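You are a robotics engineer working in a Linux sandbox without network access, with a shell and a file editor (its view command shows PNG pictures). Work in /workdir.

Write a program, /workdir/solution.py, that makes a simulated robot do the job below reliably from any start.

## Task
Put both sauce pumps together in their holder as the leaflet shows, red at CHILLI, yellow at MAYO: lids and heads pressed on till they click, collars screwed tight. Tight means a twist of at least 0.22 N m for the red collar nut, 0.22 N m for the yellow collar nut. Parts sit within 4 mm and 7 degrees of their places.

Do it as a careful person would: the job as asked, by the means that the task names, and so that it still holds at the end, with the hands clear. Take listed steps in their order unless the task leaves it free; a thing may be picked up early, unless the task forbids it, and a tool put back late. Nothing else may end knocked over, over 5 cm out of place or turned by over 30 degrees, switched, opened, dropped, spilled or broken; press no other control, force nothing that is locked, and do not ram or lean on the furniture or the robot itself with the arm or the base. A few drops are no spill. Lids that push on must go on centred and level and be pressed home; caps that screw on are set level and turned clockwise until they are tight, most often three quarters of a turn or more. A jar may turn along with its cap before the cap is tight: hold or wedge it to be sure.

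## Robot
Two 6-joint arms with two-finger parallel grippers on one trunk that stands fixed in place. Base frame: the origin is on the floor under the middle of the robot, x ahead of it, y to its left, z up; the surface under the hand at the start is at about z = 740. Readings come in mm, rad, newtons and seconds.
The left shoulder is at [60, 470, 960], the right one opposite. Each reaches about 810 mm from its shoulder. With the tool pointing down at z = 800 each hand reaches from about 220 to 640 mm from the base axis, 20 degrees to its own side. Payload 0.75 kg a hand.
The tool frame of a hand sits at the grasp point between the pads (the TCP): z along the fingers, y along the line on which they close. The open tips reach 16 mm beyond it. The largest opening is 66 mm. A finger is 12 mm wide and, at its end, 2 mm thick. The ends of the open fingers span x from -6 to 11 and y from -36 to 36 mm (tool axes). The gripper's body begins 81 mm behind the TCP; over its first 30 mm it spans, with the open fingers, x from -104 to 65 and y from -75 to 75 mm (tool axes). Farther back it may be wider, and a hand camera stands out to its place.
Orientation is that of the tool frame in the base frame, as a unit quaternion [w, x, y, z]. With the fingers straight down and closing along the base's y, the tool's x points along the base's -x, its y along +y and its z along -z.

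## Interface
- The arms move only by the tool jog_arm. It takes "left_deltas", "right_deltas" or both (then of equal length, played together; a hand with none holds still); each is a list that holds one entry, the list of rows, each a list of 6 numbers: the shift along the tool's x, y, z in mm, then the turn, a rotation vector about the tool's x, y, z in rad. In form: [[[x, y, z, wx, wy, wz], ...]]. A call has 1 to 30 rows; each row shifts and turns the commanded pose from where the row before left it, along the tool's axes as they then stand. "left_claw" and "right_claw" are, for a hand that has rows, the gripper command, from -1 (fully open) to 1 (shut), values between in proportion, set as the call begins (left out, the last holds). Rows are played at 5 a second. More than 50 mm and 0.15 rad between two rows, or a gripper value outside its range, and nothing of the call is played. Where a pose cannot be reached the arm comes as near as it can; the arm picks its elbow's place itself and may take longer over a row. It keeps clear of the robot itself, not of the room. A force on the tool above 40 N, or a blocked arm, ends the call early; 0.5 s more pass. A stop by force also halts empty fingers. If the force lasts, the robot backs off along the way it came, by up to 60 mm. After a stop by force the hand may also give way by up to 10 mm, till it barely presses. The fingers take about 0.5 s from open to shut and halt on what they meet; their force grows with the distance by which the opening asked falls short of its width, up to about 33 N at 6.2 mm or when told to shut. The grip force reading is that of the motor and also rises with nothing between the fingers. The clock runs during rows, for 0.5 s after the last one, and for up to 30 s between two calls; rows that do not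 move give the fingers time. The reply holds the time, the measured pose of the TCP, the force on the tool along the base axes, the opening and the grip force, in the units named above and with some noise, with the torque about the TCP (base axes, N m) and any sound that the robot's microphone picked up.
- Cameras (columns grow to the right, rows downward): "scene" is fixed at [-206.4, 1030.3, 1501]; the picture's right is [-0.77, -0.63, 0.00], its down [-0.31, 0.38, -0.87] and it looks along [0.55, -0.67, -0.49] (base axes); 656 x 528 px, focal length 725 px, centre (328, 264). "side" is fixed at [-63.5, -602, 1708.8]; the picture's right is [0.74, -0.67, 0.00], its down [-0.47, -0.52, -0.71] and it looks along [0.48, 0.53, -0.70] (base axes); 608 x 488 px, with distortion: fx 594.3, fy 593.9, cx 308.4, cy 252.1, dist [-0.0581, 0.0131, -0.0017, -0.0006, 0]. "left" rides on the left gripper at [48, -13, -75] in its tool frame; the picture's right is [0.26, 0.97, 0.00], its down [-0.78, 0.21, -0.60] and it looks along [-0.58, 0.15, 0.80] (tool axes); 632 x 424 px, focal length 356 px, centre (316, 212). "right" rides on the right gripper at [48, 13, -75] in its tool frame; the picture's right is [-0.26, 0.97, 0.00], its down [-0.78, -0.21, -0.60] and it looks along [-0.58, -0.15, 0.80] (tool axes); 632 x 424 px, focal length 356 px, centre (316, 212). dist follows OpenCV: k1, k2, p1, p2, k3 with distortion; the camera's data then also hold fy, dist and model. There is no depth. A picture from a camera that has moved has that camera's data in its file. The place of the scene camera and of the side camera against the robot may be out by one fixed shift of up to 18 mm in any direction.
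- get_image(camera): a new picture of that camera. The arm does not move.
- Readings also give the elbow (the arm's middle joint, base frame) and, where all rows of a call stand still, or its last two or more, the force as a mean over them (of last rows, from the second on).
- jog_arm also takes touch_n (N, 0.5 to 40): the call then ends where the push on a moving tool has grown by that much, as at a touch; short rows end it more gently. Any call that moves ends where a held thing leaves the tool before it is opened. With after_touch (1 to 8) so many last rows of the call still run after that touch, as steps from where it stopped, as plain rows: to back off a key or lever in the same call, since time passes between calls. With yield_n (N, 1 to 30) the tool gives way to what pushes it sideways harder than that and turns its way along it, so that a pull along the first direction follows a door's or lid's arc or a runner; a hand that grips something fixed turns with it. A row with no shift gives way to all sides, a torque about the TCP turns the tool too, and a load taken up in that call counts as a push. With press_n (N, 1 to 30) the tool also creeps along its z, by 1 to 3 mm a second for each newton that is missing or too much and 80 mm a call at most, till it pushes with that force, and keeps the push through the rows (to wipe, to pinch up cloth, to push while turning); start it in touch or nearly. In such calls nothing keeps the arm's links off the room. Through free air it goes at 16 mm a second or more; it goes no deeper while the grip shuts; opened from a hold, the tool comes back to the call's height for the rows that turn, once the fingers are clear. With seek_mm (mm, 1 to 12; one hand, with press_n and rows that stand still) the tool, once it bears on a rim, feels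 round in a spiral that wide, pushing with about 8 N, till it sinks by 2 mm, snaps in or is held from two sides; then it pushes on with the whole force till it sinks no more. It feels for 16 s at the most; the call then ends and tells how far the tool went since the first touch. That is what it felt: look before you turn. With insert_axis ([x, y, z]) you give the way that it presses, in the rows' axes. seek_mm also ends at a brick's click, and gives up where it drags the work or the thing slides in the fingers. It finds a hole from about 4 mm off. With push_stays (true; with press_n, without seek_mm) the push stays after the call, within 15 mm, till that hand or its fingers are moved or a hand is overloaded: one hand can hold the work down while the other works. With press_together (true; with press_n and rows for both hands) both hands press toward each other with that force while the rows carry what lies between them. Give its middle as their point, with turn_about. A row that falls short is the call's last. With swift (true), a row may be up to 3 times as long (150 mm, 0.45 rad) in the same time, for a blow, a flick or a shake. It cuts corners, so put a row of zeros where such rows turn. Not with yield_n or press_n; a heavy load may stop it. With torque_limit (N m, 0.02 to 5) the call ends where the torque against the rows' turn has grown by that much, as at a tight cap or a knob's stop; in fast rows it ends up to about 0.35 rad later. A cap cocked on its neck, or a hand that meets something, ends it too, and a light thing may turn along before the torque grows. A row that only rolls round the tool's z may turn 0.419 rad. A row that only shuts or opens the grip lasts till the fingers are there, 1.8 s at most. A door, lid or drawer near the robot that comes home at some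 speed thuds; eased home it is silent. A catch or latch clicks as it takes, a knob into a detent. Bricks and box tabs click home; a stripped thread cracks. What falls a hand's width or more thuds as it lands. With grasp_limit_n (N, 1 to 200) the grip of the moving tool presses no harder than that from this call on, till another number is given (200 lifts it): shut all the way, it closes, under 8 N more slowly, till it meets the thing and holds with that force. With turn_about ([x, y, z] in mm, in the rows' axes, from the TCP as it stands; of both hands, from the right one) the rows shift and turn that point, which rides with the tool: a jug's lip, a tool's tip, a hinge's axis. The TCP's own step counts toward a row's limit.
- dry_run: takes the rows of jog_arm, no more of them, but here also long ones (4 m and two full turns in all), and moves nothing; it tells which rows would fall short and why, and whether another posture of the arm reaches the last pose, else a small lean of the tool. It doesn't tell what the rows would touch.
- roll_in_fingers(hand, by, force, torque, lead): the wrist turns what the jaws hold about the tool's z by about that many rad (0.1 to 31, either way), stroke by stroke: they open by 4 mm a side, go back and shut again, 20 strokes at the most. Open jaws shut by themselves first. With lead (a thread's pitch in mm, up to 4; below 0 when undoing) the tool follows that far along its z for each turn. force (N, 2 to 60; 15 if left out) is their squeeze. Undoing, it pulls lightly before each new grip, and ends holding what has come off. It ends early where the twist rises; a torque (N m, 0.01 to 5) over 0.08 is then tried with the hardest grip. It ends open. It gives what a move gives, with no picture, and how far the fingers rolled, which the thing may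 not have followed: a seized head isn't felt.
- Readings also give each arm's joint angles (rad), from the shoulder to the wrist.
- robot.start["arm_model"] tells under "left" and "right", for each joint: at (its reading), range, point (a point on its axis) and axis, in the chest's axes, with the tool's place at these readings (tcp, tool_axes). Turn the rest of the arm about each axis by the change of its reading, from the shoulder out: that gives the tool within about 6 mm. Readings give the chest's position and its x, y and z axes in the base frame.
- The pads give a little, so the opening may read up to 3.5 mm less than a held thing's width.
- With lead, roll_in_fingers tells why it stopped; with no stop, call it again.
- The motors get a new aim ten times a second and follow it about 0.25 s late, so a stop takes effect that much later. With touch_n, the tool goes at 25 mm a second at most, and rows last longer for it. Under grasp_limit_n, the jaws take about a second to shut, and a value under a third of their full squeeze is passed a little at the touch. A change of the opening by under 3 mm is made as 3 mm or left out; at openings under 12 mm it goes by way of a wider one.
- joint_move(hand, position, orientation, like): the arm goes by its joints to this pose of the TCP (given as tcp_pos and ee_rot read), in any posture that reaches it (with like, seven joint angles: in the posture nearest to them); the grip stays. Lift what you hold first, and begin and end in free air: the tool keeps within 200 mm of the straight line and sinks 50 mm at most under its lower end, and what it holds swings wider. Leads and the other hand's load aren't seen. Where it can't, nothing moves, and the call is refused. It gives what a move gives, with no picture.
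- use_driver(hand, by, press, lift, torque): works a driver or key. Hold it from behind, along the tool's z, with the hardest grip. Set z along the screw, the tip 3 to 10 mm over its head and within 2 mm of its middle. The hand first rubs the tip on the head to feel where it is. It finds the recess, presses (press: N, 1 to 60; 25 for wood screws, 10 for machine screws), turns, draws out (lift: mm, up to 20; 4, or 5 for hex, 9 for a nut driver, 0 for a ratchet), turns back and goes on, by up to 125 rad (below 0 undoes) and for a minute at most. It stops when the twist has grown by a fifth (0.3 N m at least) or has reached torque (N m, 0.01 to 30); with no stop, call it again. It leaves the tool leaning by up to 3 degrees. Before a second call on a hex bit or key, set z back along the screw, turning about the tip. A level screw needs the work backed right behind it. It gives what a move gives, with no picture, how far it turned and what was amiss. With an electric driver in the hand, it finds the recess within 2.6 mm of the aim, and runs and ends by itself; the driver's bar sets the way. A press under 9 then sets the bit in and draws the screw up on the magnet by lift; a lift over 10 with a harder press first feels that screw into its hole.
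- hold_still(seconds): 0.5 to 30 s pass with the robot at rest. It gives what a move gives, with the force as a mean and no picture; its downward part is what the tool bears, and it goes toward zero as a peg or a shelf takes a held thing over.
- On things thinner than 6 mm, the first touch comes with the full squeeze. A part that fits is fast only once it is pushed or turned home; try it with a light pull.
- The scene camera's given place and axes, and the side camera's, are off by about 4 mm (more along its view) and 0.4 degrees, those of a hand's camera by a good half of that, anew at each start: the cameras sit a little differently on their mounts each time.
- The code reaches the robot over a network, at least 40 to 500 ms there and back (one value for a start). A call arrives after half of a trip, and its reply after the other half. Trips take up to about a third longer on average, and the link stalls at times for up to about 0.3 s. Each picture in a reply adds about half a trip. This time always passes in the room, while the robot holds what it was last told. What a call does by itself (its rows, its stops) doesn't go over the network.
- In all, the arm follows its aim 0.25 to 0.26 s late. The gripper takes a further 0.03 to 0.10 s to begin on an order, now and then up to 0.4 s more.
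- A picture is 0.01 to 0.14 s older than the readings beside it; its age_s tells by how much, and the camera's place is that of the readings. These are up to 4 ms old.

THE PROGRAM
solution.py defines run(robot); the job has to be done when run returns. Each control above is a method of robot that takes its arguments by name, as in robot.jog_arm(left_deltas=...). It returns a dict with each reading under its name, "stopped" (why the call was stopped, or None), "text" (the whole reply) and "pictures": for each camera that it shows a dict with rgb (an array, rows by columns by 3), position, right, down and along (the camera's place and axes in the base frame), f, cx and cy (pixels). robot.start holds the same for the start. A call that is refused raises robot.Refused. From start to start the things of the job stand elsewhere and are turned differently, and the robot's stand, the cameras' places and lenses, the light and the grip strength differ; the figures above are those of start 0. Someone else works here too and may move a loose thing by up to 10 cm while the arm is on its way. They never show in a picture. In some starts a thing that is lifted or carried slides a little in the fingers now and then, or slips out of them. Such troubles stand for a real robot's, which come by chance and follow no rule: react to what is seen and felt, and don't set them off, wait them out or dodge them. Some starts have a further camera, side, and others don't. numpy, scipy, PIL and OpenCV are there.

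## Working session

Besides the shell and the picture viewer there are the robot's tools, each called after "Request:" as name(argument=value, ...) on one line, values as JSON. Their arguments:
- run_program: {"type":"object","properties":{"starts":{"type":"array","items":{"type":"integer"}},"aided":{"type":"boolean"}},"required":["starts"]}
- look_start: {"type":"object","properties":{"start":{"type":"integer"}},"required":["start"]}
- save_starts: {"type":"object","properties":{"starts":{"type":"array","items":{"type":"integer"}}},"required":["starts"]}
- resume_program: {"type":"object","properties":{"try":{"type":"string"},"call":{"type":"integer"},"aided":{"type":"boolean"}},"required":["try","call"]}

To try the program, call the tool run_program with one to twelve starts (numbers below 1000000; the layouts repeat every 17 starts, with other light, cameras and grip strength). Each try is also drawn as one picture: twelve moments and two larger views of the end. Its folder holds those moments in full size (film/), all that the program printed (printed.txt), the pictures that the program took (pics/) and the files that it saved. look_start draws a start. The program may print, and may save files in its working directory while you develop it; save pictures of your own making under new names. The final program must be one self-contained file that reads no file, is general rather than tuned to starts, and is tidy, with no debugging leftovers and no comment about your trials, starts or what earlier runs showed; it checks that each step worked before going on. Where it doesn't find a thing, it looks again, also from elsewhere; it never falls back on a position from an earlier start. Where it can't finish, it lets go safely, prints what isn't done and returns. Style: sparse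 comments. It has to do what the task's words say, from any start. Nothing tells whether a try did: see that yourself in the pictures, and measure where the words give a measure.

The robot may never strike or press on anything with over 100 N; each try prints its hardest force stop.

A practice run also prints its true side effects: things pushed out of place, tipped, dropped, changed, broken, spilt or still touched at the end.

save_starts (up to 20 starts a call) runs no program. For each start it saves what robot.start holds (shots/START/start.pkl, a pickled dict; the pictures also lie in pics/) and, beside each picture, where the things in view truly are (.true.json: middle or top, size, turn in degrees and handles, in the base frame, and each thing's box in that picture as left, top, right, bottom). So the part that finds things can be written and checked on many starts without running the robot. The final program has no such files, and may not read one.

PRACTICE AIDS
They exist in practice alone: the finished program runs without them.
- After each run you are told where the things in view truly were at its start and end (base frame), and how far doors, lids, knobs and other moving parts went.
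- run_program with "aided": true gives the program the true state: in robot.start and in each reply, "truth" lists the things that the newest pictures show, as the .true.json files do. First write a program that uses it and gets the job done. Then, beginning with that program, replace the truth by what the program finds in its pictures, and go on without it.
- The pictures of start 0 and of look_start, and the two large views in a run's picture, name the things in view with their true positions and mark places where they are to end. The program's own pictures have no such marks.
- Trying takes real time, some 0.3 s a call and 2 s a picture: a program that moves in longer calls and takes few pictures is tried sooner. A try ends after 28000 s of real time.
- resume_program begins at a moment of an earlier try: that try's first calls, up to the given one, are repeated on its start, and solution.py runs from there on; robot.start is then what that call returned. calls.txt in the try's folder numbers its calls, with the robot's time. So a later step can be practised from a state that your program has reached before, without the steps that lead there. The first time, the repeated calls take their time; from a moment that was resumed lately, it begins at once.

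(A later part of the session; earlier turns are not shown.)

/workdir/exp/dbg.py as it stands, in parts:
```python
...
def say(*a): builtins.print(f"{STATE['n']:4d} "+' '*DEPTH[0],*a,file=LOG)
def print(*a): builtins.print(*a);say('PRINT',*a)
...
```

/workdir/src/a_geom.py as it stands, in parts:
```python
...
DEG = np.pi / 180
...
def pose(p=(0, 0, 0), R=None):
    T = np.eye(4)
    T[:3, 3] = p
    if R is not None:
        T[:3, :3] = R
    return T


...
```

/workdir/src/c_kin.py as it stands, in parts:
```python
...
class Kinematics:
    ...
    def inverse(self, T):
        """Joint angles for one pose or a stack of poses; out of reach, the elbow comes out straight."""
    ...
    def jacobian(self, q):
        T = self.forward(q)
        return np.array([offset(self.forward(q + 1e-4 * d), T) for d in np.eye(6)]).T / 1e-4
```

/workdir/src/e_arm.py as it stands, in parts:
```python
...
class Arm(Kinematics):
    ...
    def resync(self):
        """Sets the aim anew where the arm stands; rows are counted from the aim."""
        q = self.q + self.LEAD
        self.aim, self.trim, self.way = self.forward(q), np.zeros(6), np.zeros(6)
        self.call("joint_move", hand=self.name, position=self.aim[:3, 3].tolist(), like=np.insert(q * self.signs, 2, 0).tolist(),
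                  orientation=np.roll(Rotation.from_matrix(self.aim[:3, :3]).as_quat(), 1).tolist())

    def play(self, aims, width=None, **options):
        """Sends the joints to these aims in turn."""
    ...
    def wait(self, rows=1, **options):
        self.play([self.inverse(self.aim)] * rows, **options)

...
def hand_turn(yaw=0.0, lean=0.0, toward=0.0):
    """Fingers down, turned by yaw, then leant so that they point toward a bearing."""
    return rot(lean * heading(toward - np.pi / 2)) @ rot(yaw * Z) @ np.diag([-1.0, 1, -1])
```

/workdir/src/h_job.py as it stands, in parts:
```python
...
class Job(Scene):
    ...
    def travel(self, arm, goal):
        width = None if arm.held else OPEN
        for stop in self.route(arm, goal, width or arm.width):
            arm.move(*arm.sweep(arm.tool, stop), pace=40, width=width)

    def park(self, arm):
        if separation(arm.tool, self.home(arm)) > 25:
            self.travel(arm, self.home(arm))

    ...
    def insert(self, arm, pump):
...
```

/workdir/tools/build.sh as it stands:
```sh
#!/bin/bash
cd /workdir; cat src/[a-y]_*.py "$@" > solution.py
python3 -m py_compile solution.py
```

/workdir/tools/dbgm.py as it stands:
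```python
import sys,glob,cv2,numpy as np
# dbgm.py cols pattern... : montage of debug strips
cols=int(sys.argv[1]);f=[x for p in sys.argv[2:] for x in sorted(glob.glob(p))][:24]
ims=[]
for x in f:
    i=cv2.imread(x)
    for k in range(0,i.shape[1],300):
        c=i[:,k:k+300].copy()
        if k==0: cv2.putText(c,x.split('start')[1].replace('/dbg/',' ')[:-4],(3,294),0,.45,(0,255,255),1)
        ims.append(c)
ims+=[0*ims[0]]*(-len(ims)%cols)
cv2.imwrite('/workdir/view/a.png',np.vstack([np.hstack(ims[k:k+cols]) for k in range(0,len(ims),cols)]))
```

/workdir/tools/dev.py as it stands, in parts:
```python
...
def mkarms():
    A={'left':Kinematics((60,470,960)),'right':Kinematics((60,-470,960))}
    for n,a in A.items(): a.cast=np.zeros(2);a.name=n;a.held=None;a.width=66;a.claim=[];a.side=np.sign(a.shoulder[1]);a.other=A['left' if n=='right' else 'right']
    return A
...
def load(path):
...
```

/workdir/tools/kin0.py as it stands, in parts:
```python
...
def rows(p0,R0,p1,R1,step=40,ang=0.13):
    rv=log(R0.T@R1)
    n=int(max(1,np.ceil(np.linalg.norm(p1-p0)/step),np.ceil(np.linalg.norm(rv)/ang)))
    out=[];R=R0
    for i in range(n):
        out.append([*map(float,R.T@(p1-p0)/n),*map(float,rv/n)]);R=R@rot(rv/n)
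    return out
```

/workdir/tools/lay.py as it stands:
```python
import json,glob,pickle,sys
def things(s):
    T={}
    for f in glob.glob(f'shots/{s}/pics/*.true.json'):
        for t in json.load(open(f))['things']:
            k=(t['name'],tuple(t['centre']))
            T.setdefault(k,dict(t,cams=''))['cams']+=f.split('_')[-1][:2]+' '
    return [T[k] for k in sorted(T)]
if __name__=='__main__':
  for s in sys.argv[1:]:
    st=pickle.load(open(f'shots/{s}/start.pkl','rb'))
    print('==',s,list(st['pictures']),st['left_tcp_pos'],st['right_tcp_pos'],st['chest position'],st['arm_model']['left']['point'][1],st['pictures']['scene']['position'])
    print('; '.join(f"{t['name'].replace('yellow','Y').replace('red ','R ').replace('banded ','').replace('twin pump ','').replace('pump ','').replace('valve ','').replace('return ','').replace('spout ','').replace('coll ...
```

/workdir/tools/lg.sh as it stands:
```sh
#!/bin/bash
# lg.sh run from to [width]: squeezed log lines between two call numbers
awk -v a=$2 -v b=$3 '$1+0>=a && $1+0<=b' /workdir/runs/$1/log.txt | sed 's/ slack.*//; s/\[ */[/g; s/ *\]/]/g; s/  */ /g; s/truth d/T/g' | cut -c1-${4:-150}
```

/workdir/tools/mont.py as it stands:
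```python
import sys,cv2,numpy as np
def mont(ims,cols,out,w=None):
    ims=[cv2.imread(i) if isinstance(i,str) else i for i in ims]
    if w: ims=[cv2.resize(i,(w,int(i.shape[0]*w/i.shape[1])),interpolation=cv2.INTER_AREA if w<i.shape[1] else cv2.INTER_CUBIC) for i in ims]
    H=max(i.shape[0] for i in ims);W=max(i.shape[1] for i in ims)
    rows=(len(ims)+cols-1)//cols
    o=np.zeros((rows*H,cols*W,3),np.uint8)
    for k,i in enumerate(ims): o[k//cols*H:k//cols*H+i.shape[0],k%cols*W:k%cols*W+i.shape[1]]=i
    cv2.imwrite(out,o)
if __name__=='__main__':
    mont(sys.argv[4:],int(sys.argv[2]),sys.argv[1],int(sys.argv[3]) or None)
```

```bash
cd /workdir && tools/lg.sh 031_start12 87 1500 | grep -v -e "confirm" -e " T[0-9]* T" -e "inspect" -e insert  -e fasten | cut -c1-130; echo; tools/lg.sh 031_start11 1400 1420 250 | grep '>' | sed 's/T\[[^]]*\]//g' | awk '{print $1,$11,$13,$15}' | tr '\n' ';'
```

```text
 92 match red jar 0.84 d[-0.2 0. 0.1 -0.2 0.2 7.7] T[-2.7 0.4 -0.8] y-90 t0
 94 settle (1) [0. -0.5 2. -0.6 -0. 0.3]
 96 settle (1) [-0.5 0.5 0.4 -0.4 0.1 0.]
 97 close_on left (5) w 2.5 lean 0 miss [-0.6 0.4 1.4]
 98 !! left jog_arm stopped in row 7 (left hand): the held thing left the tool; the commanded pose is now the measured one [] [625
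 99 PRINT the red jar slipped out of the fingers; trying again
 99 back_off 
 99 locate red jar 
 115 match red jar 0.33 d[-3.3 5.3 -0.2 0. -0.1 -1.2] T[-3. -0.3 -51.4] y-89 t0
 115 fit tray 0.00/0 d[0. 0. 0. 0. 0. 0.] | tray 0.23/201 d[-0.8 -1.6 0. 0. -0. -1.4]
 115 tray T1 | tray T1 
 115 take left red jar 
 120 match red jar 0.30 d[-6.1 5.9 0. -0.1 0.1 2.1] T[2.9 -6.3 -51.4] y-89 t0
 122 settle (1) [0.3 0.7 1.5 0.1 -0.2 -0.1]
 124 settle (1) [0.4 0.1 0.9 0.1 0.2 -0.1]
 127 PRINT the left hand missed its grip; trying again
 127 back_off 
 128 locate red jar 
 142 match red jar 0.33 d[6.1 -5.9 -0.1 -0. -0.1 -2.6] T[-3.1 -0.4 -51.3] y-89 t0
 142 fit tray 0.00/0 d[0. 0. 0. 0. 0. 0.] | tray 0.40/196 d[0.9 -2.1 0. 0. -0. -0.7]
 142 tray T1 | tray T1 
 142 take left red jar 
 147 match red jar 0.30 d[-6.1 6.2 0. -0.1 0.1 1.9] T[3. -6.7 -51.3] y-89 t0
 149 settle (1) [0.1 0.7 1.1 -0. -0.1 0.]
 154 settle (4) [-1.5 -0.5 -1.1 0. 0.3 0.2]
 157 PRINT the left hand missed its grip; trying again
 157 Traceback (most recent call last):
 157 END t=256 cpu=41 mem=274

1400 -2.] y-106 y-106;1401 13.] y-110 y-111;1402 22.] y-115 y-115;1403 22.] y-118 y-120;1404 28.] y-122 y-125;1405 30.] y-127 y-130;1406 25.] y-132 y-135;1407 24.] y-137 y-140;1408 25.] y-142 y-145;1409 24.] y-146 y-150;1410 23.] y-151 y-154;1411 25.] y-156 y-159;1412 27.] y-161 y-164;1413 24.] y-166 y-169;1414 40.] y-168 y-174;1415 41.] y-170 y-177;1416 34.] y-172 y-179;1417 36.] y-173 y179;1418 32.] y-174 y178;1419 3.] y-174 y178;1420 29.] y-174 y178;
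```

```bash
cd /workdir && for s in 0 5; do echo == $s; tools/lg.sh 031_start$s 87 1500 | grep -e install -e PRINT -e close_on -e check_seat -e '!!' -e set_down -e locate | cut -c1-100; done; tools/lg.sh 031_start0 850 930 | grep -v -e "confirm" -e " T[0-9]* T" -e "inspect" -e insert  -e fasten | cut -c1-120 | tail -42
```

```text
== 0
 98 close_on left (7) w 3.6 lean 24 miss [-1.8 -0.4 -1.9]
 186 check_seat left red jar (5) 0.6
 186 install yellow jar [t=256]
 202 close_on right (9) w 5.1 lean 41 miss [-0.7 1. 0.7]
 247 check_seat right yellow jar (6) -0.1
 247 install red lid [t=336]
 263 close_on right (9) w 37.0 lean 41 miss [-0.2 0.1 -0.]
 300 !! right jog_arm None ['heard: snap'] [525.2 70.9 882.4] 37.0
 311 check_seat right red lid (8) -0.2
 311 install yellow lid [t=421]
 324 close_on left (6) w 37.8 lean 25 miss [-0.2 -1. 1.1]
 439 !! left jog_arm None ['heard: snap'] [424.1 133. 882.4] 37.4
 451 check_seat left yellow lid (9) 0.1
 451 install barrel [t=613]
 457 PRINT the barrel is no longer where it was; trying again
 458 locate barrel 
 487 close_on right (5) w 28.5 lean 39 miss [-1.9 -0.9 -0.7]
 535 check_seat right barrel (8) 0.5
 535 install barrel [t=742]
 551 close_on left (9) w 36.7 lean 8 miss [0.1 -0.8 0.9]
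 590 check_seat left barrel (7) -0.5
 590 install ball [t=820]
 590 locate ball 
 615 close_on right (6) w 12.2 lean 0 miss [0.3 -1.1 0.5]
 661 check_seat right ball (7) 0.0
 661 install ball [t=925]
 661 locate ball 
 691 close_on left (6) w 12.2 lean 0 miss [-0.7 -0.3 0.4]
 725 check_seat left ball (8) 0.0
 725 install spring [t=1032]
 736 close_on right (5) w 19.0 lean 0 miss [-0. -0.4 -0.]
 737 set_down right 
 768 close_on left (5) w 19.0 lean 16 miss [0.7 -0.3 1.4]
 803 PRINT the left arm does not get to its goal; trying again
 843 !! left jog_arm None ['heard: thud'] [526.1 85.5 901.6] 41.8
 851 check_seat left spring (7) 0.0
 851 install spring [t=1203]
 864 close_on left (8) w 19.9 lean 8 miss [0.2 -1. 0.9]
 927 PRINT the spring sticks on its way down; trying again
== 5
 96 close_on left (5) w 3.2 lean 16 miss [0. 0.3 -0.7]
 146 check_seat left red jar (6) 1.0
 146 install yellow jar [t=221]
 159 close_on right (6) w 3.2 lean 1 miss [0.9 -0.6 0.5]
 209 check_seat right yellow jar (10) -0.1
 209 install red lid [t=323]
 221 close_on right (5) w 37.8 lean 16 miss [-1.8 0.9 0.5]
 382 !! right jog_arm None ['heard: snap'] [479.7 -25.1 880.8] 37.1
 390 check_seat right red lid (5) -0.9
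 390 install yellow lid [t=545]
 406 close_on left (9) w 37.4 lean 25 miss [-1.5 0.2 -0.4]
 407 set_down left 
 436 close_on right (3) w 37.1 lean 0 miss [-0.8 1. 2.3]
 488 !! right jog_arm None ['heard: snap'] [497.9 -132.3 881.5] 37.1
 503 check_seat right yellow lid (12) -1.4
 503 install barrel [t=724]
 516 close_on left (6) w 36.8 lean 12 miss [-2.6 0. -1.3]
 517 set_down left 
 535 locate barrel 
 565 close_on right (6) w 37.1 lean 46 miss [-1.3 0.2 -0.6]
 630 check_seat right barrel (9) -0.0
 630 install barrel [t=922]
 639 PRINT the barrel is no longer where it was; trying again
 640 locate barrel 
 662 close_on right (5) w 37.8 lean 2 miss [0.5 0.3 0.5]
 663 set_down right 
 685 locate barrel 
 714 close_on right (4) w 37.4 lean 46 miss [-0.1 -1.1 0.6]
 766 check_seat right barrel (12) -1.0
 766 install ball [t=1154]
 766 locate ball 
 784 PRINT the left hand has no room there; trying again
 785 locate ball 
 797 PRINT no grip brings the ball to its place; trying again
 851 match spring 0.00 d[0. 0. 0. 0. 0. 0.] T[63.4 18.1 -98.] y63 t90
 851 fit spring 0.00/0 d[0. 0. 0. 0. 0. 0.] | holder 0.33/11 d[0.2 -0.1 0. -0.1 -0. 0.] | jar 0.17/101 d[0.1 0.2 -0. 0. 
 851 check_seat left spring (7) 0.0
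 851 install spring [t=1203]
 851 take left spring 
 856 match spring 0.69 d[-1.1 -0.4 -0.1 0.1 0. 5.2] T[3.1 3.8 0.1] y12 t0
 861 settle (4) [-0.5 0. -1.8 0.4 -0. -0.1]
 863 settle (1) [-0.2 -0.7 -0.2 0.1 -0. 0.1]
 864 close_on left (8) w 19.9 lean 8 miss [0.2 -1. 0.9]
 881 match spring 0.67 d[-2.6 0.4 -0. -0.1 -3.5 1.3] T[3.1 2.7 2.] y50 t0
 881 fit spring 0.75/158 d[-2.6 0.3 -0.1 -0. -3.5 1.3] | holder 0.18/157 d[0.5 1.1 0. -0.3 -0.3 0.4] | jar 0.12/206 d[0.
 881 feed left barrel 0 0.6 
 884 settle (2) [0.3 -0. 0.1 -0. -0.3 0.1]
 887 descend (3) [-1.1 -0.3 1.3] F[1.3 -2.3 0.5] T[3.4 2.8 2.1] y50 t3
 889 descend (2) [-2.4 1.5 -7.3] F[0.7 0.5 5.4] T[3.3 3.4 2.2] y49 t3
 893 match spring 0.68 d[-1.7 0.7 2.5 0. -0.4 -0.6] T[3.5 0.8 4.8] y48 t2
 893 fit spring 0.89/34 d[-2.3 0.8 3.1 0.1 -0.7 -0.6] | holder 0.27/88 d[0.6 0.9 0.2 -0.4 -0.4 0.2] | jar 0.12/141 d[-1.
 895 settle (1) [0. 0.3 -0.9 -0. -0.4 0.]
 897 descend (2) [-3.1 1.9 -5.3] F[-0.2 0.7 12.5] T[3.4 1.1 5.4] y39 t1
 901 match spring 0.66 d[-0.1 0.2 -1.3 -0.5 -0.8 0.] T[3.7 1.4 4.] y39 t1
 901 fit spring 0.95/41 d[0. 0.2 -1.6 -0.5 -0.8 0.] | holder 0.24/92 d[-0.5 0.7 0.1 -0.2 -0.2 0.2] | jar 0.11/145 d[2.3 
 902 settle (0) [-0.3 0.2 2.5 -0.4 -0.1 0.1]
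 904 descend (2) [-4.2 1.9 -5.4] F[0.9 -1.7 11.7] T[2.9 1.3 4.] y40 t2
 908 match spring 0.67 d[-0.4 0.1 0.1 0.1 -0.2 0.1] T[3.6 1.1 4.] y40 t2
 908 fit spring 0.89/60 d[-0.1 -0.1 -0.2 0.2 -0.1 0.1] | holder 0.28/86 d[1. -0.2 0.2 -0.3 -0.1 0.3] | jar 0.13/168 d[0.
 910 settle (1) [0.2 0.3 0.1 -0.1 -0.1 0.2]
 912 descend (2) [-2.9 1.4 -5.6] F[-0.2 -0.4 9.9] T[2.9 1.8 3.7] y40 t1
 916 match spring 0.49 d[4.5 -0.7 7.5 1.1 8.9 -0.3] T[2.6 2.3 11.8] y40 t1
 916 fit spring 0.59/44 d[4.1 -0.5 8. 1.2 8.8 -0.3] | holder 0.32/76 d[1.6 -1.7 0.2 -0.2 0.1 0.1] | jar 0.14/202 d[-2.2 
 919 settle (2) [-0.1 -0.3 0.2 -0.4 0. -0.1]
 921 descend (2) [-2.9 2.1 -5.7] F[0.9 -0.3 9.9] T[2.9 0.5 12.1] y40 t8
 925 match spring 0.48 d[4. -0.2 2.8 0.3 5.8 -0.3] T[3.2 1.3 15.8] y40 t8
 925 fit spring 0.55/62 d[4.1 -0.2 2.8 0.4 5.9 -0.3] | holder 0.46/66 d[-0.3 0.8 0. -0. -0.3 0.2] | jar 0.15/195 d[-0.6 
 927 settle (1) [-0.7 0.5 -0.8 -0.3 -0.1 -0.2]
 927 PRINT the spring sticks on its way down; trying again
 927 Traceback (most recent call last):
 927 END t=1290 cpu=85 mem=279
```

```bash
cd /workdir && tools/lg.sh 031_start0 725 806 | grep -v -e "confirm" -e " T[0-9]* T" -e "inspect" -e insert  -e fasten | cut -c1-130; python3 tools/dbgm.py 6 'runs/031_start12/dbg/011*.jpg' 'runs/031_start12/dbg/012*.jpg' 'runs/031_start0/dbg/07[3-9]*.jpg' 'runs/031_start11/dbg/08[23]*.jpg' 'runs/031_start5/dbg/078*confirm*.jpg'
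```

```text
 725 match ball 0.00 d[0. 0. 0. 0. 0. 0.] T[3.1 2.2 0.] y42 t27
 725 fit ball 0.00/0 d[0. 0. 0. 0. 0. 0.] | holder 0.89/12 d[0.1 0.2 -0. 0.1 -0.1 -0.1] | jar 0.82/59 d[0.1 1.9 0.3 0.3 0. 0.] | l
 725 check_seat left ball (8) 0.0
 725 install spring [t=1032]
 725 take right spring 
 731 match spring 0.69 d[-0.8 -0.3 -0. -0.1 -0.1 -2.9] T[6.9 5.1 0.1] y57 t0
 734 settle (2) [0.5 0.2 1.2 -0.1 -0.1 -0.2]
 735 settle (0) [-0.2 -0.5 -0.5 0.1 -0. 0.4]
 736 close_on right (5) w 19.0 lean 0 miss [-0. -0.4 -0.]
 737 set_down right 
 745 match spring 0.56 d[-2.5 -0.7 5.6 0.4 0.4 0.6] T[2.4 3.4 6.3] y71 t0
 745 fit spring 0.65/117 d[-2.6 -0.7 5.7 0.5 0.4 0.6]
 753 settle (4) [-0.2 -1.1 -1.9 -0.1 0.2 0.]
 754 descend (1) [-0.8 0.8 0.] F[-0.3 -0.2 0.3] T[1.2 2.8 6.5] y70 t1
 756 take left spring 
 763 match spring 0.56 d[-1.9 0.9 -0. -0. -0. -5.4] T[3.9 2.1 0.] y70 t0
 765 settle (1) [-0.3 -0.6 1.5 -0.5 -0.2 -0.3]
 767 settle (1) [-0.1 -0.1 0.6 0.1 0.2 -0.2]
 768 close_on left (5) w 19.0 lean 16 miss [0.7 -0.3 1.4]
 782 match spring 0.53 d[-3.5 -0.2 -9. -0.1 2.9 -0.1] T[3.2 4.1 -9.6] y28 t1
 782 fit spring 0.53/184 d[-3.2 -0.2 -8.9 -0.1 3.4 -0.1] | holder 0.81/128 d[0.2 -1.3 -0.6 -0.1 -0.6 -0.5] | jar 0.82/192 d[-1.2 -
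 782 feed left barrel 0 0.6 
 793 settle (10) [2.9 -1.6 11.5 -0.4 -1. 0.4]
 796 descend (3) [2.2 1.7 0.9] F[-8.3 6. 15.4] T[3.6 3.3 7.8] y33 t40
 797 descend (1) [1. 2.6 -9.8] F[-7.5 3.9 19.5] T[3.6 3.1 7.6] y33 t41
 801 match spring 0.37 d[11.9 0.9 -2. 0.7 -1.8 0.1] T[11.6 -5.7 9.8] y33 t42
 801 match spring 0.41 d[14. 1.7 -3.4 -0.7 3. -0.4] T[10.5 -5.1 8.] y33 t42
 801 match spring 0.32 d[10.9 2.4 -7.1 -1.8 1.7 1.1] T[12.4 -6.7 5.3] y33 t42
 801 match spring 0.40 d[-4.1 0.9 11.5 1. -4.7 -0.4] T[-5.4 8.5 15.5] y33 t42
 801 match spring 0.38 d[-1.3 -1.2 2.4 0.7 9.2 -1.3] T[2.1 4.7 11.8] y33 t42
 801 match spring 0.52 d[-1.7 -0.8 1.5 2.3 -1.7 -0.2] T[-2.2 7.5 4.6] y33 t42
 801 match spring 0.34 d[-5.9 -0.3 8.2 1.1 3.8 0.2] T[0.4 5.4 14.3] y33 t42
 801 fit spring 0.66/107 d[-24.5 -1.4 -0. 2.6 -41.6 -1.] | holder 0.86/52 d[-0.6 0.5 0.1 -0.1 -0.2 -0.3] | jar 0.29/78 d[-1.2 1.8 
 803 PRINT the left arm does not get to its goal; trying again
 803 back_off 
```

View /workdir/view/a.png

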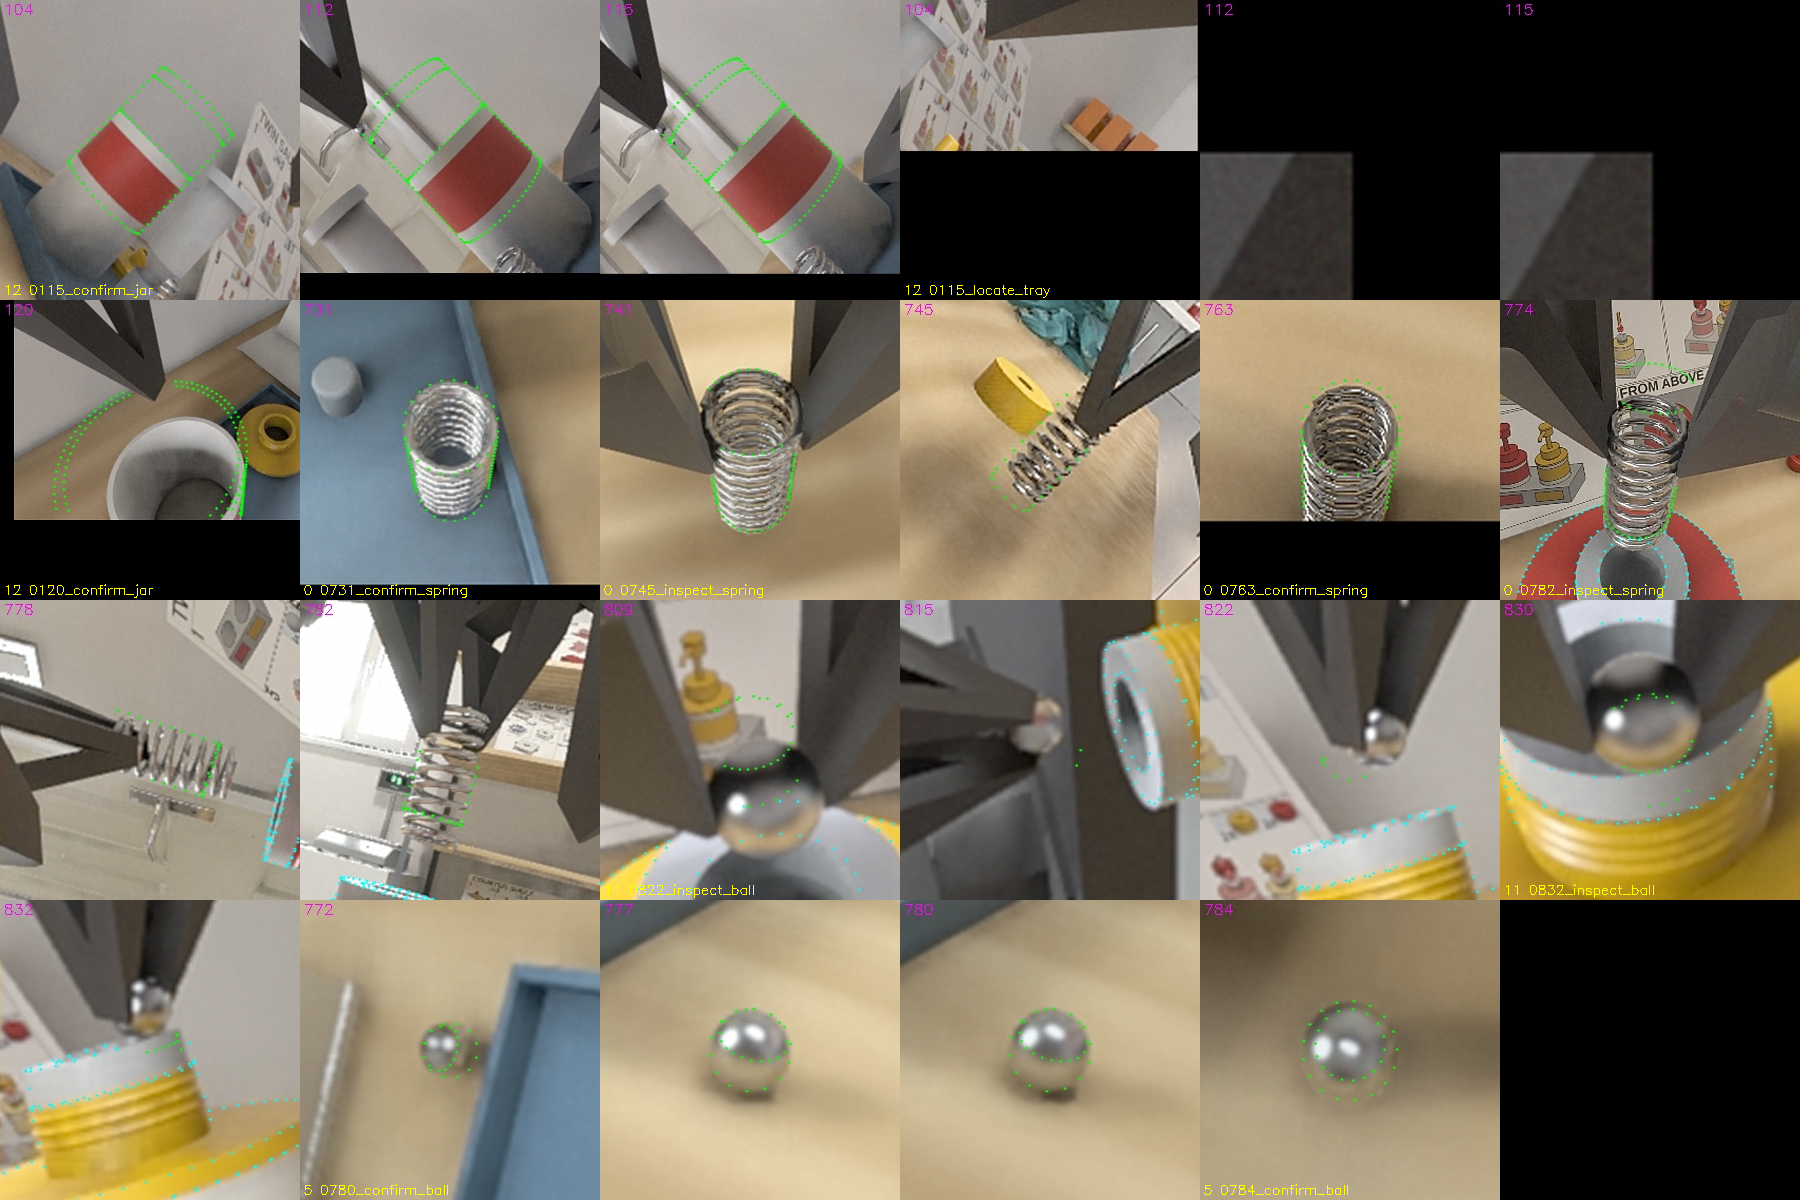

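```bash
cd /workdir && cat > /tmp/f.py <<'E'
import sys; sys.path.insert(0,'tools')
from dev import *
W,H=300,230;rows=[]
for run,h in(('031_start11','left'),('031_start11','right'),('031_start0','left'),('031_start5','right')):
    C=[c for c in pickle.load(open(f'runs/{run}/calls.pkl','rb')) if c['h']==h]
    ims=[np.full((H,W,3),255,np.uint8) for _ in range(6)]
    for j,im in enumerate(ims):
        R=[1,3,2,1,1.5,1][j];cx=[0,-1.2,0,0,0,0][j]
        f=lambda x,y:(int(W/2+(x-cx)/R*W/2),int(H/2-y/R*W/2))
        for g in np.arange(-5,5,.5): cv2.line(im,f(g,-9),f(g,9),(225,)*3 if g else(0,0,0));cv2.line(im,f(-9,g),f(9,g),(225,)*3 if g else(0,0,0))
        cv2.rectangle(im,(0,0),(W,H),0)
        for a,b in zip(C,C[1:]):
            if b['by'][-1]=='correct' and 'feed' in b['by']:
                d=abs(b['aim'][j]-a['aim'][j])>1e-4
                cv2.circle(im,f((b['aim'][j]-a['q'][j])/DEG,(b['q'][j]-a['q'][j])/DEG),2,(0,0,220) if d else(220,100,0),-1)
    rows.append(np.hstack(ims))
cv2.imwrite('view/a.png',np.vstack(rows))
E
python3 /tmp/f.py; sed -n 1,40p exp/fric.py | cut -c1-220
```

```text
def quat(R):
    q=Rot.from_matrix(R).as_quat();return [float(q[3]),*map(float,q[:3])]
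def seven(h,q):
    s=-1 if h=='left' else 1
    return [float(x) for x in (s*q[0],q[1],0,q[2],s*q[3],q[4],s*q[5])]
def run(robot):
    s=robot.start; L=[];P={}
    def sync(h,p,R):
        p=np.array(p,float)
        r=robot.joint_move(hand=h,position=list(map(float,p)),orientation=quat(R),like=seven(h,ik(h,p,R)));P[h]=(p,R)
        print('sync',r['time'],np.degrees(canon(h,r[h+'_joint angles'])-ik(h,p,R)).round(2),r['text'].split('\n')[-1][:100]);return r
    def go(h,p,R,z=0,**k):
        rr=rows(*P[h],np.array(p,float),R)+[[0]*6]*z;P[h]=(np.array(p,float),R)
        while rr: r=robot.jog_arm(**{h+'_deltas':[rr[:30]]},**k);rr=rr[30:]
        return r
    for k,(pl,pr) in enumerate([(((360,120,900),down(-30)),((400,-400,900),down())),(((640,330,950),down(0,30,-10)),((480,-20,900),down(40,30,45)))]):
        sync('left',*pl);sync('left',*pl);sync('right',*pr)
        q0={h:ik(h,*P[h]) for h in P}
        for a in np.r_[np.arange(0,1.3,.2),np.arange(1.1,-1.25,-.1),np.arange(-1.1,1.25,.1)]:
            kw={}
            for h in P:
                p,R=fk(h,q0[h]+np.radians(a)*np.array([1,1,-1,1,1,1]));kw[h+'_deltas']=[rows(*P[h],p,R)];P[h]=(p,R)
            r=robot.jog_arm(**kw);r.pop('truth',0);L.append(dict(k=k,a=a,q0=q0,r=r))
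    pickle.dump(L,open('log.pkl','wb'));L=[]
    go('right',(330,-300,1050),down());go('left',(380,150,1000),down())
    go('right',(380,-40,1030),down(90,53,90),3)
    for yaw,c in ((0,-1),(-90,-1),(-90,1)):
        r=go('left',(380,150,1000),down(yaw),3,left_claw=c)
        L.append(dict(r=r,im=robot.get_image(camera='right')['pictures']['right']))
    print(r['left_gripper_width'],r['left_grip_force']);robot.get_image(camera='left')
    pickle.dump(L,open('log2.pkl','wb'))
```

View /workdir/view/a.png

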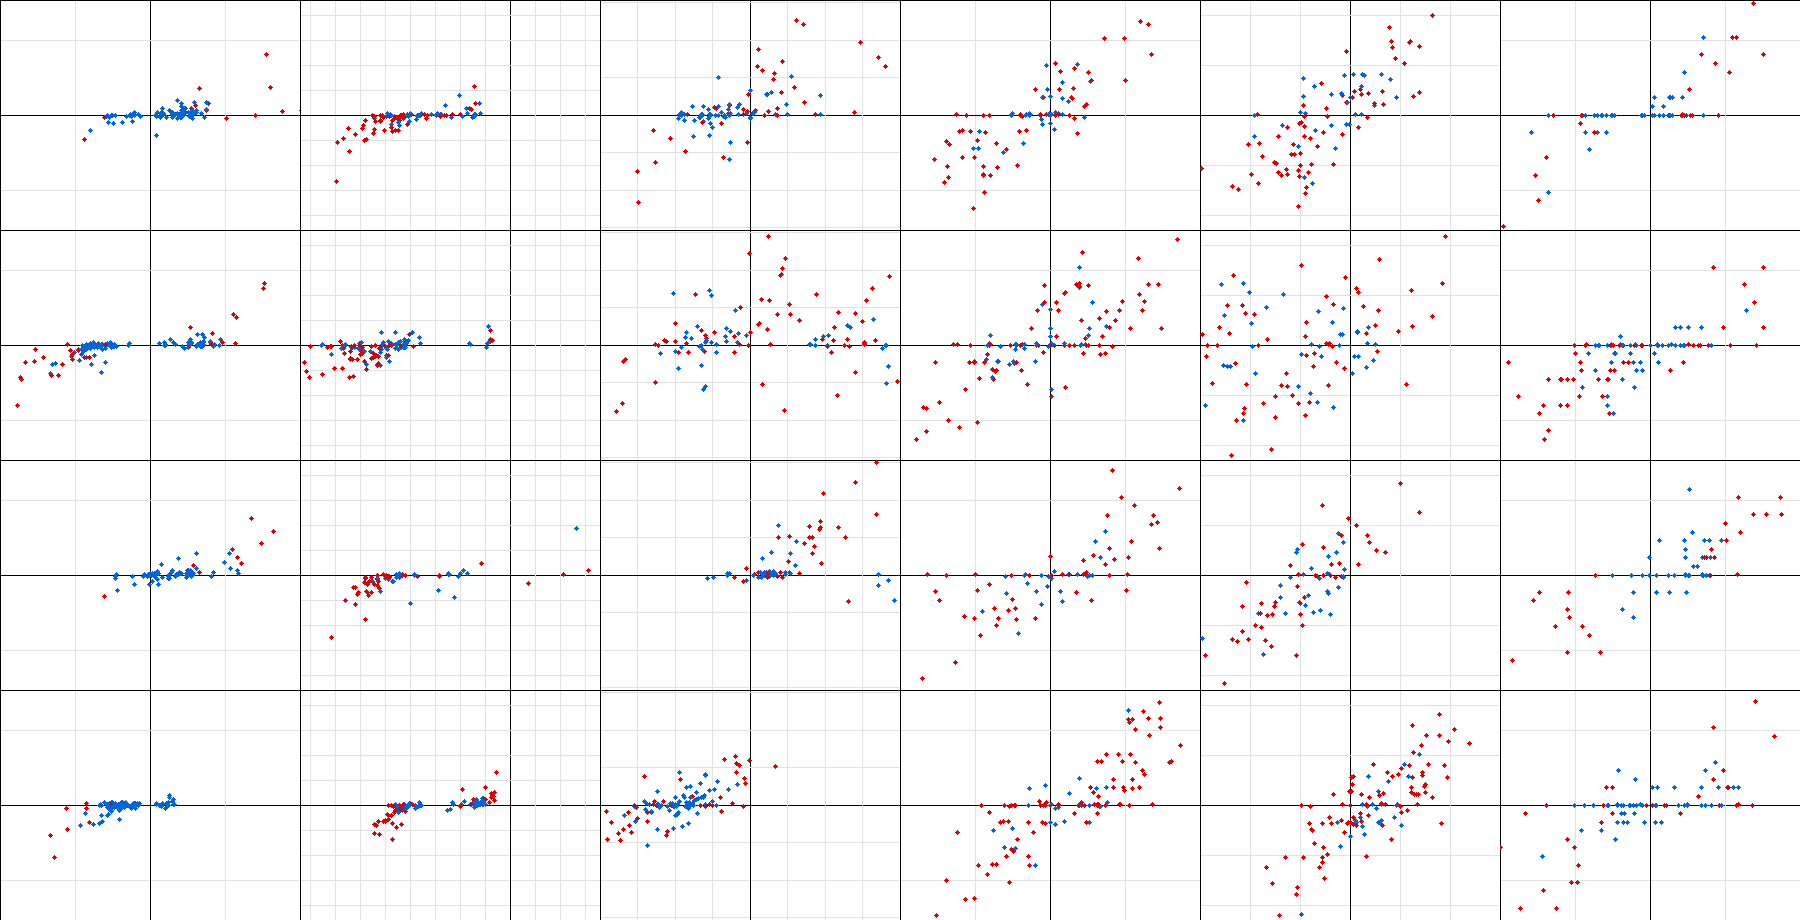

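```bash
cd /workdir && cat > /tmp/f2.py <<'E'
import sys; sys.path.insert(0,'tools')
from dev import *
A=mkarms()
for run,h in(('031_start11','left'),('031_start11','right'),('031_start0','left'),('031_start5','right')):
    C=[c for c in pickle.load(open(f'runs/{run}/calls.pkl','rb')) if c['h']==h]
    tau=lambda c:-(np.r_[c['F']/1000,c['M']]@A[h].jacobian(c['q']))
    P=[(a,b) for a,b in zip(C,C[1:]) if b['by'][-1]=='correct' and 'feed' in b['by']]
    da=np.array([b['aim']-a['aim'] for a,b in P]);dq=np.array([b['q']-a['q'] for a,b in P]);dt=np.array([tau(b)-tau(a) for a,b in P])
    print(run,h,len(P))
    for j in range(6):
        M=np.c_[da[:,j],dq[:,j]];k=np.linalg.lstsq(M,dt[:,j],rcond=None)[0];print('  ',j,k,(M@k-dt[:,j]).std().round(2),end=';')
    e=np.array([a['aim']-a['q'] for a,b in P])
    for j in (3,4):
        M=np.c_[da,e[:,j],np.ones(len(P))*DEG];k=np.linalg.lstsq(M,dq[:,j],rcond=None)[0];print('\n   dq',j,k,((M@k-dq[:,j]).std()/DEG).round(2),end='')
    W=np.array([b['q']-a['q'] for a,b in zip(C,C[1:]) if b['by'][-1]=='wait' and 'look' in b['by']])/DEG
    print('\n   wait',W.std(0))
E
python3 /tmp/f2.py; cat exp/settle.py | cut -c1-200 | tail -32
```

```text
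031_start11 left 100
   0 [-25.8   -0.92] 0.46;   1 [ 30.31 -23.67] 0.89;   2 [ 79.17 -24.74] 1.16;   3 [ 8.9  -5.98] 0.16;   4 [ 19.41 -84.46] 0.53;   5 [ 3.87 -0.23] 0.03;
   dq 3 [-0.09  0.04 -0.14  0.72  0.03 -0.07  0.47  0.06] 0.13
   dq 4 [-0.46 -0.05 -0.15 -0.21  1.02 -0.11  0.45  0.09] 0.25
   wait [0.04 0.09 0.2  0.11 0.14 0.09]
031_start11 right 126
   0 [ -7.58 -23.1 ] 0.51;   1 [46.03  7.95] 0.84;   2 [ 90.65 -31.89] 0.96;   3 [-0.67  1.71] 0.13;   4 [  0.38 -49.31] 0.58;   5 [ 4.04 -2.09] 0.04;
   dq 3 [-0.13  0.01  0.03  0.78  0.08  0.07  0.35  0.04] 0.17
   dq 4 [ 0.18 -0.24 -0.44  0.08  0.84 -0.09  0.13  0.05] 0.34
   wait [0.05 0.08 0.13 0.11 0.08 0.08]
031_start0 left 78
   0 [-65.52  80.02] 0.36;   1 [ 93.36 -83.45] 0.57;   2 [ 98.77 -48.85] 0.7;   3 [ 6.64 -0.37] 0.12;   4 [ 15.88 -40.46] 0.46;   5 [ 4.23 -0.83] 0.03;
   dq 3 [-0.41  0.01  0.13  0.56 -0.06 -0.11  0.47 -0.04] 0.17
   dq 4 [-0.46 -0.06 -0.3   0.08  0.76  0.03  0.51  0.18] 0.22
   wait [0.04 0.08 0.14 0.11 0.09 0.1 ]
031_start5 right 118
   0 [-169.88   25.18] 0.5;   1 [ 44.06 -56.11] 0.72;   2 [65.39  5.12] 1.03;   3 [ 2.42 -3.7 ] 0.15;   4 [  57.04 -101.4 ] 0.44;   5 [ 5.46 -1.64] 0.04;
   dq 3 [ 0.29 -0.06 -0.07  0.52 -0.03  0.06  0.71 -0.07] 0.16
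   dq 4 [-0.53  0.19 -0.14 -0.01  0.66  0.17  0.74 -0.17] 0.23
   wait [0.03 0.08 0.14 0.09 0.09 0.08]
def run(robot):
    L,R,T=setup(robot);rng=np.random.default_rng(0)
    for a in (L,R): a.resync();a.move(pose((330,a.side*350,1050),hand_turn()))
    for a in (L,R):
        for k in range(5):
            d=rng.uniform(420,660);b=-a.side*rng.uniform(0.6,0.9);p=a.shoulder+d*heading(b);p[2]=rng.uniform(860,930)
            G=pose(p,hand_turn(b,max(0,(d-550)/200),b))
            a.move(shifted(G,40*Z));a.move(G,pace=15);say(a.name,round(d),'move',a.miss(G,16*Z)/[1,1,1,DEG,DEG,DEG])
            a.stuck=np.zeros(6);o=[]
            for i in range(8):
                a.correct(G);m=a.miss(G,16*Z);o.append('%.1f/%.1f/%.1f'%(norm(m[:2]),m[2],norm(m[3:])/DEG))
                if norm(m[:2])<0.4 and abs(m[2])<1.5: break
            say('   settle',*o);o=[]
            for i in range(6):
                G=shifted(G,-4*Z);a.correct(G);m=a.miss(G,16*Z);o.append('%.1f/%.1f/%.1f'%(norm(m[:2]),m[2],norm(m[3:])/DEG))
            for i in range(2):
                a.wait();m=a.miss(G,16*Z);o.append('w%.1f/%.1f/%.1f'%(norm(m[:2]),m[2],norm(m[3:])/DEG))
            say('   down',*o)
            a.move(shifted(G,70*Z))
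        a.move(pose((330,a.side*350,1050),hand_turn()))
```

```bash
cd /workdir && cat > exp/jolt.py <<'E'
def _run(robot):
    J=Job(robot);L,R=J.arms
    for a in J.arms: a.resync()
    J.park(R);J.travel(L,pose((380,60,1010),hand_turn(-50*DEG)));L.wait(3)
    q0=L.inverse(L.aim);E=np.eye(6)*DEG
    def series(name,steps,rows=1,tail=0,**k):
        out=[];last=L.inverse(L.aim)
        for s in steps:
            L.play(list(np.linspace(last,q0+s,rows+1)[1:])+[q0+s]*tail,**k);last=q0+s;out.append((L.q-last)/DEG)
        say(name)
        for j in (1,2,3,4): say('  ',j,' '.join('%4.0f'%(100*x[j]) for x in out))
    series('wait',[0*E[0]]*10)
    series('tiny',[0.01*E[1],0*E[0]]*5)
    series('within band',[0.3*E[1],0*E[0]]*5)
    series('shoulder 1 row',[-2*E[1],1*E[1]]*6)
    series('shoulder 10 rows',[-2*E[1],1*E[1]]*6,10)
    series('shoulder 1 row, tail',[-2*E[1],1*E[1]]*6,1,5)
    series('wrist',[x*E[4] for x in np.r_[np.arange(0,1.3,.15),np.arange(1.05,-.1,-.15)]])
    series('wrist tail',[x*E[4] for x in np.r_[np.arange(0,1.3,.15),np.arange(1.05,-.1,-.15)]],1,4)
    series('wrist big',[2*E[4],0*E[4]]*6)
    series('elbow',[x*E[2] for x in np.r_[np.arange(0,1.3,.15),np.arange(1.05,-.6,-.15)]])
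E
tools/build.sh exp/dbg.py exp/jolt.py
```

```text
(no output)
```

Request:
run_program(starts=[11], aided=true)

```text
start 11: the program ran to its end; ended at 158 s after 150 calls; force stops 0; side effects: none; picture: runs/032_start11/film.png
truly, at the start (base frame, mm): twin pump holder middle [456.0, 29.0, 767.0], turned -115.0 degrees; red banded jar middle [661.0, 371.0, 803.0], turned -90.0 degrees; pump barrel middle [566.0, 385.0, 812.0], turned -90.0 degrees; valve ball middle [382.0, 221.0, 747.0], turned 105.0 degrees; return spring middle [519.0, 219.0, 772.0], turned 135.0 degrees; red plunger middle [579.0, -406.0, 786.0], turned -90.0 degrees; yellow banded jar middle [661.0, -319.0, 803.0], turned -90.0 degrees; pump barrel middle [566.0, -305.0, 812.0], turned -90.0 degrees; valve ball middle [389.0, -397.0, 747.0], turned 16.0 degrees; return spring middle [535.0, -469.0, 772.0], turned -89.0 degrees; yellow plunger middle [527.0, 327.0, 786.0], turned 42.0 degrees; red jar lid middle [670.0, -425.0, 762.0], turned -88.0 degrees; red collar nut middle [466.0, 383.0, 759.0], turned -90.0 degrees; red spout head middle [340.0, 282.0, 753.0], turned -94.0 degrees; yellow jar lid middle [661.0, 259.0, 762.0], turned -90.0 degrees; yellow collar nut middle [497.0, -314.0, 759.0], turned 163.0 degrees
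truly, at the end (base frame, mm): twin pump holder middle [456.0, 29.0, 767.0], turned -115.0 degrees; red banded jar middle [661.0, 371.0, 803.0], turned -90.0 degrees; pump barrel middle [566.0, 385.0, 812.0], turned -90.0 degrees; valve ball middle [382.0, 221.0, 747.0], turned 105.0 degrees; return spring middle [519.0, 219.0, 772.0], turned 135.0 degrees; red plunger middle [579.0, -406.0, 786.0], turned -90.0 degrees; yellow banded jar middle [661.0, -319.0, 803.0], turned -90.0 degrees; pump barrel middle [566.0, -305.0, 812.0], turned -90.0 degrees; valve ball middle [389.0, -397.0, 747.0], turned 16.0 degrees; return spring middle [535.0, -469.0, 772.0], turned -89.0 degrees; yellow plunger middle [527.0, 327.0, 786.0], turned 42.0 degrees; red jar lid middle [670.0, -425.0, 762.0], turned -88.0 degrees; red collar nut middle [466.0, 383.0, 759.0], turned -90.0 degrees; red spout head middle [340.0, 282.0, 753.0], turned -94.0 degrees; yellow jar lid middle [661.0, 259.0, 762.0], turned -90.0 degrees; yellow collar nut middle [497.0, -314.0, 759.0], turned 163.0 degrees
```

```bash
cd /workdir && cut -c6- runs/032_start11/log.txt
```

```text
 wait
    1   71   71   70   72   72   73   76   76   80   80
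    2   47   47   46   42   42   41   38   37   29   28
    3   13   13   13   13   13   13   13   13   13   13
    4   24   24   23   24   23   23   24   23   25   23
 tiny
    1   79   81   80   82   82   84   84   85   84   85
    2   28   28   28   28   39   39   40   40   43   42
    3   13   13   13   14   10   10   10   10   10   11
    4   23   11   11   11   -3   -2   -3   -2  -11   -0
 within band
    1   63  111   81  110   81  111   81  111   83  113
    2   48   41   40   42   40   41   40   40   43   47
    3   11   -0   -1   -0   -1   -0   -0   -0    0    1
    4   27   24  -12   30   -1   12   -1   11  -17   22
 shoulder 1 row
    1  203   42  170   61  263   77  216   29  240   11  158   73
    2   40   72  111   97    2    5   -0   30   40   89  118   48
    3  -11    1    1    1   11    1    1  -11    0    0  -11  -11
    4   -1  -10  -57  -17   62   30   30    1   29  -38  -41   39
 shoulder 10 rows
    1  194   45  287   79  259   42  259   58  233  115  263  103
    2   42   48  -64    6  -21   47  -20   17  -32   -7  -36   20
    3    1  -11    1    1    1    1  -10    2    1    0   -2   13
    4  -18   -1   80   40   42  -18   32    2   29   41   64   42
 shoulder 1 row, tail
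    1  219   92  232   56  174   50  268  113  212   78  293  142
    2    6    1  -24   44   90   89   -2   21    9   17  -32  -48
    3   10   10  -18  -12   -1   -1   -1   -1   -1   -0   -0   -0
    4   23   51   38    1  -40  -48   51   12    0   23   40   40
 wrist
    1  241  240  239  239  237  237  237  231  232  231  230  232  232  223  227  224  220
    2  -60  -62  -62  -62  -62  -40  -41  -42  -50  -49  -51  -51  -52  -61  -53  -51  -41
    3   11   11   11   10   10   11   11   10   11   10   10   10   10   10   10   10   10
    4   69   53   38   75   61   17   18   76   52   58   94   45   60  104   22   34   50
 wrist tail
    1  221  220  219  211  208  207  206  205  202  202  200  194  193  193  192  192  190
    2  -49  -52  -49  -39  -41  -42  -41  -33  -31  -33  -32  -30  -50  -50  -22  -22  -23
    3   10   10   10   -1   -0   -0   -1   -1  -19  -13  -13  -13  -12   -2   -1    2    2
    4   53   46   24   17   18   15    1  -14   33   46   57   71   89   64   21   37   69
 wrist big
    1  182  184  183  184  185  183  183  183  183  182  180  180
    2  -11  -38  -38  -32  -32  -37  -39  -39  -33    2    3    1
    3    1    2   13    1    1   12    2    1    2    1    2    2
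    4   28   80   29   28   -1  104   10   62   -0   23   31   63
 elbow
    1  179  179  180  181  173  177  180  180  177  177  173  173  173  172  172  171  167  170  169  170
    2    0  -17  -13  -27  -54  -76  -70  -57  -12    3   20   36   13   27  -11  -25  -38  -25  -12   -3
    3    2    2    2    2    2    2    2    1    2    2   12   12   12  -10  -11  -10    1    1    1   12
    4   63   38   11   -0   88   91   42   30  -12  -12    9   22   52   24   62   63   82   39   60   31
 END t=158 cpu=1 mem=103
```

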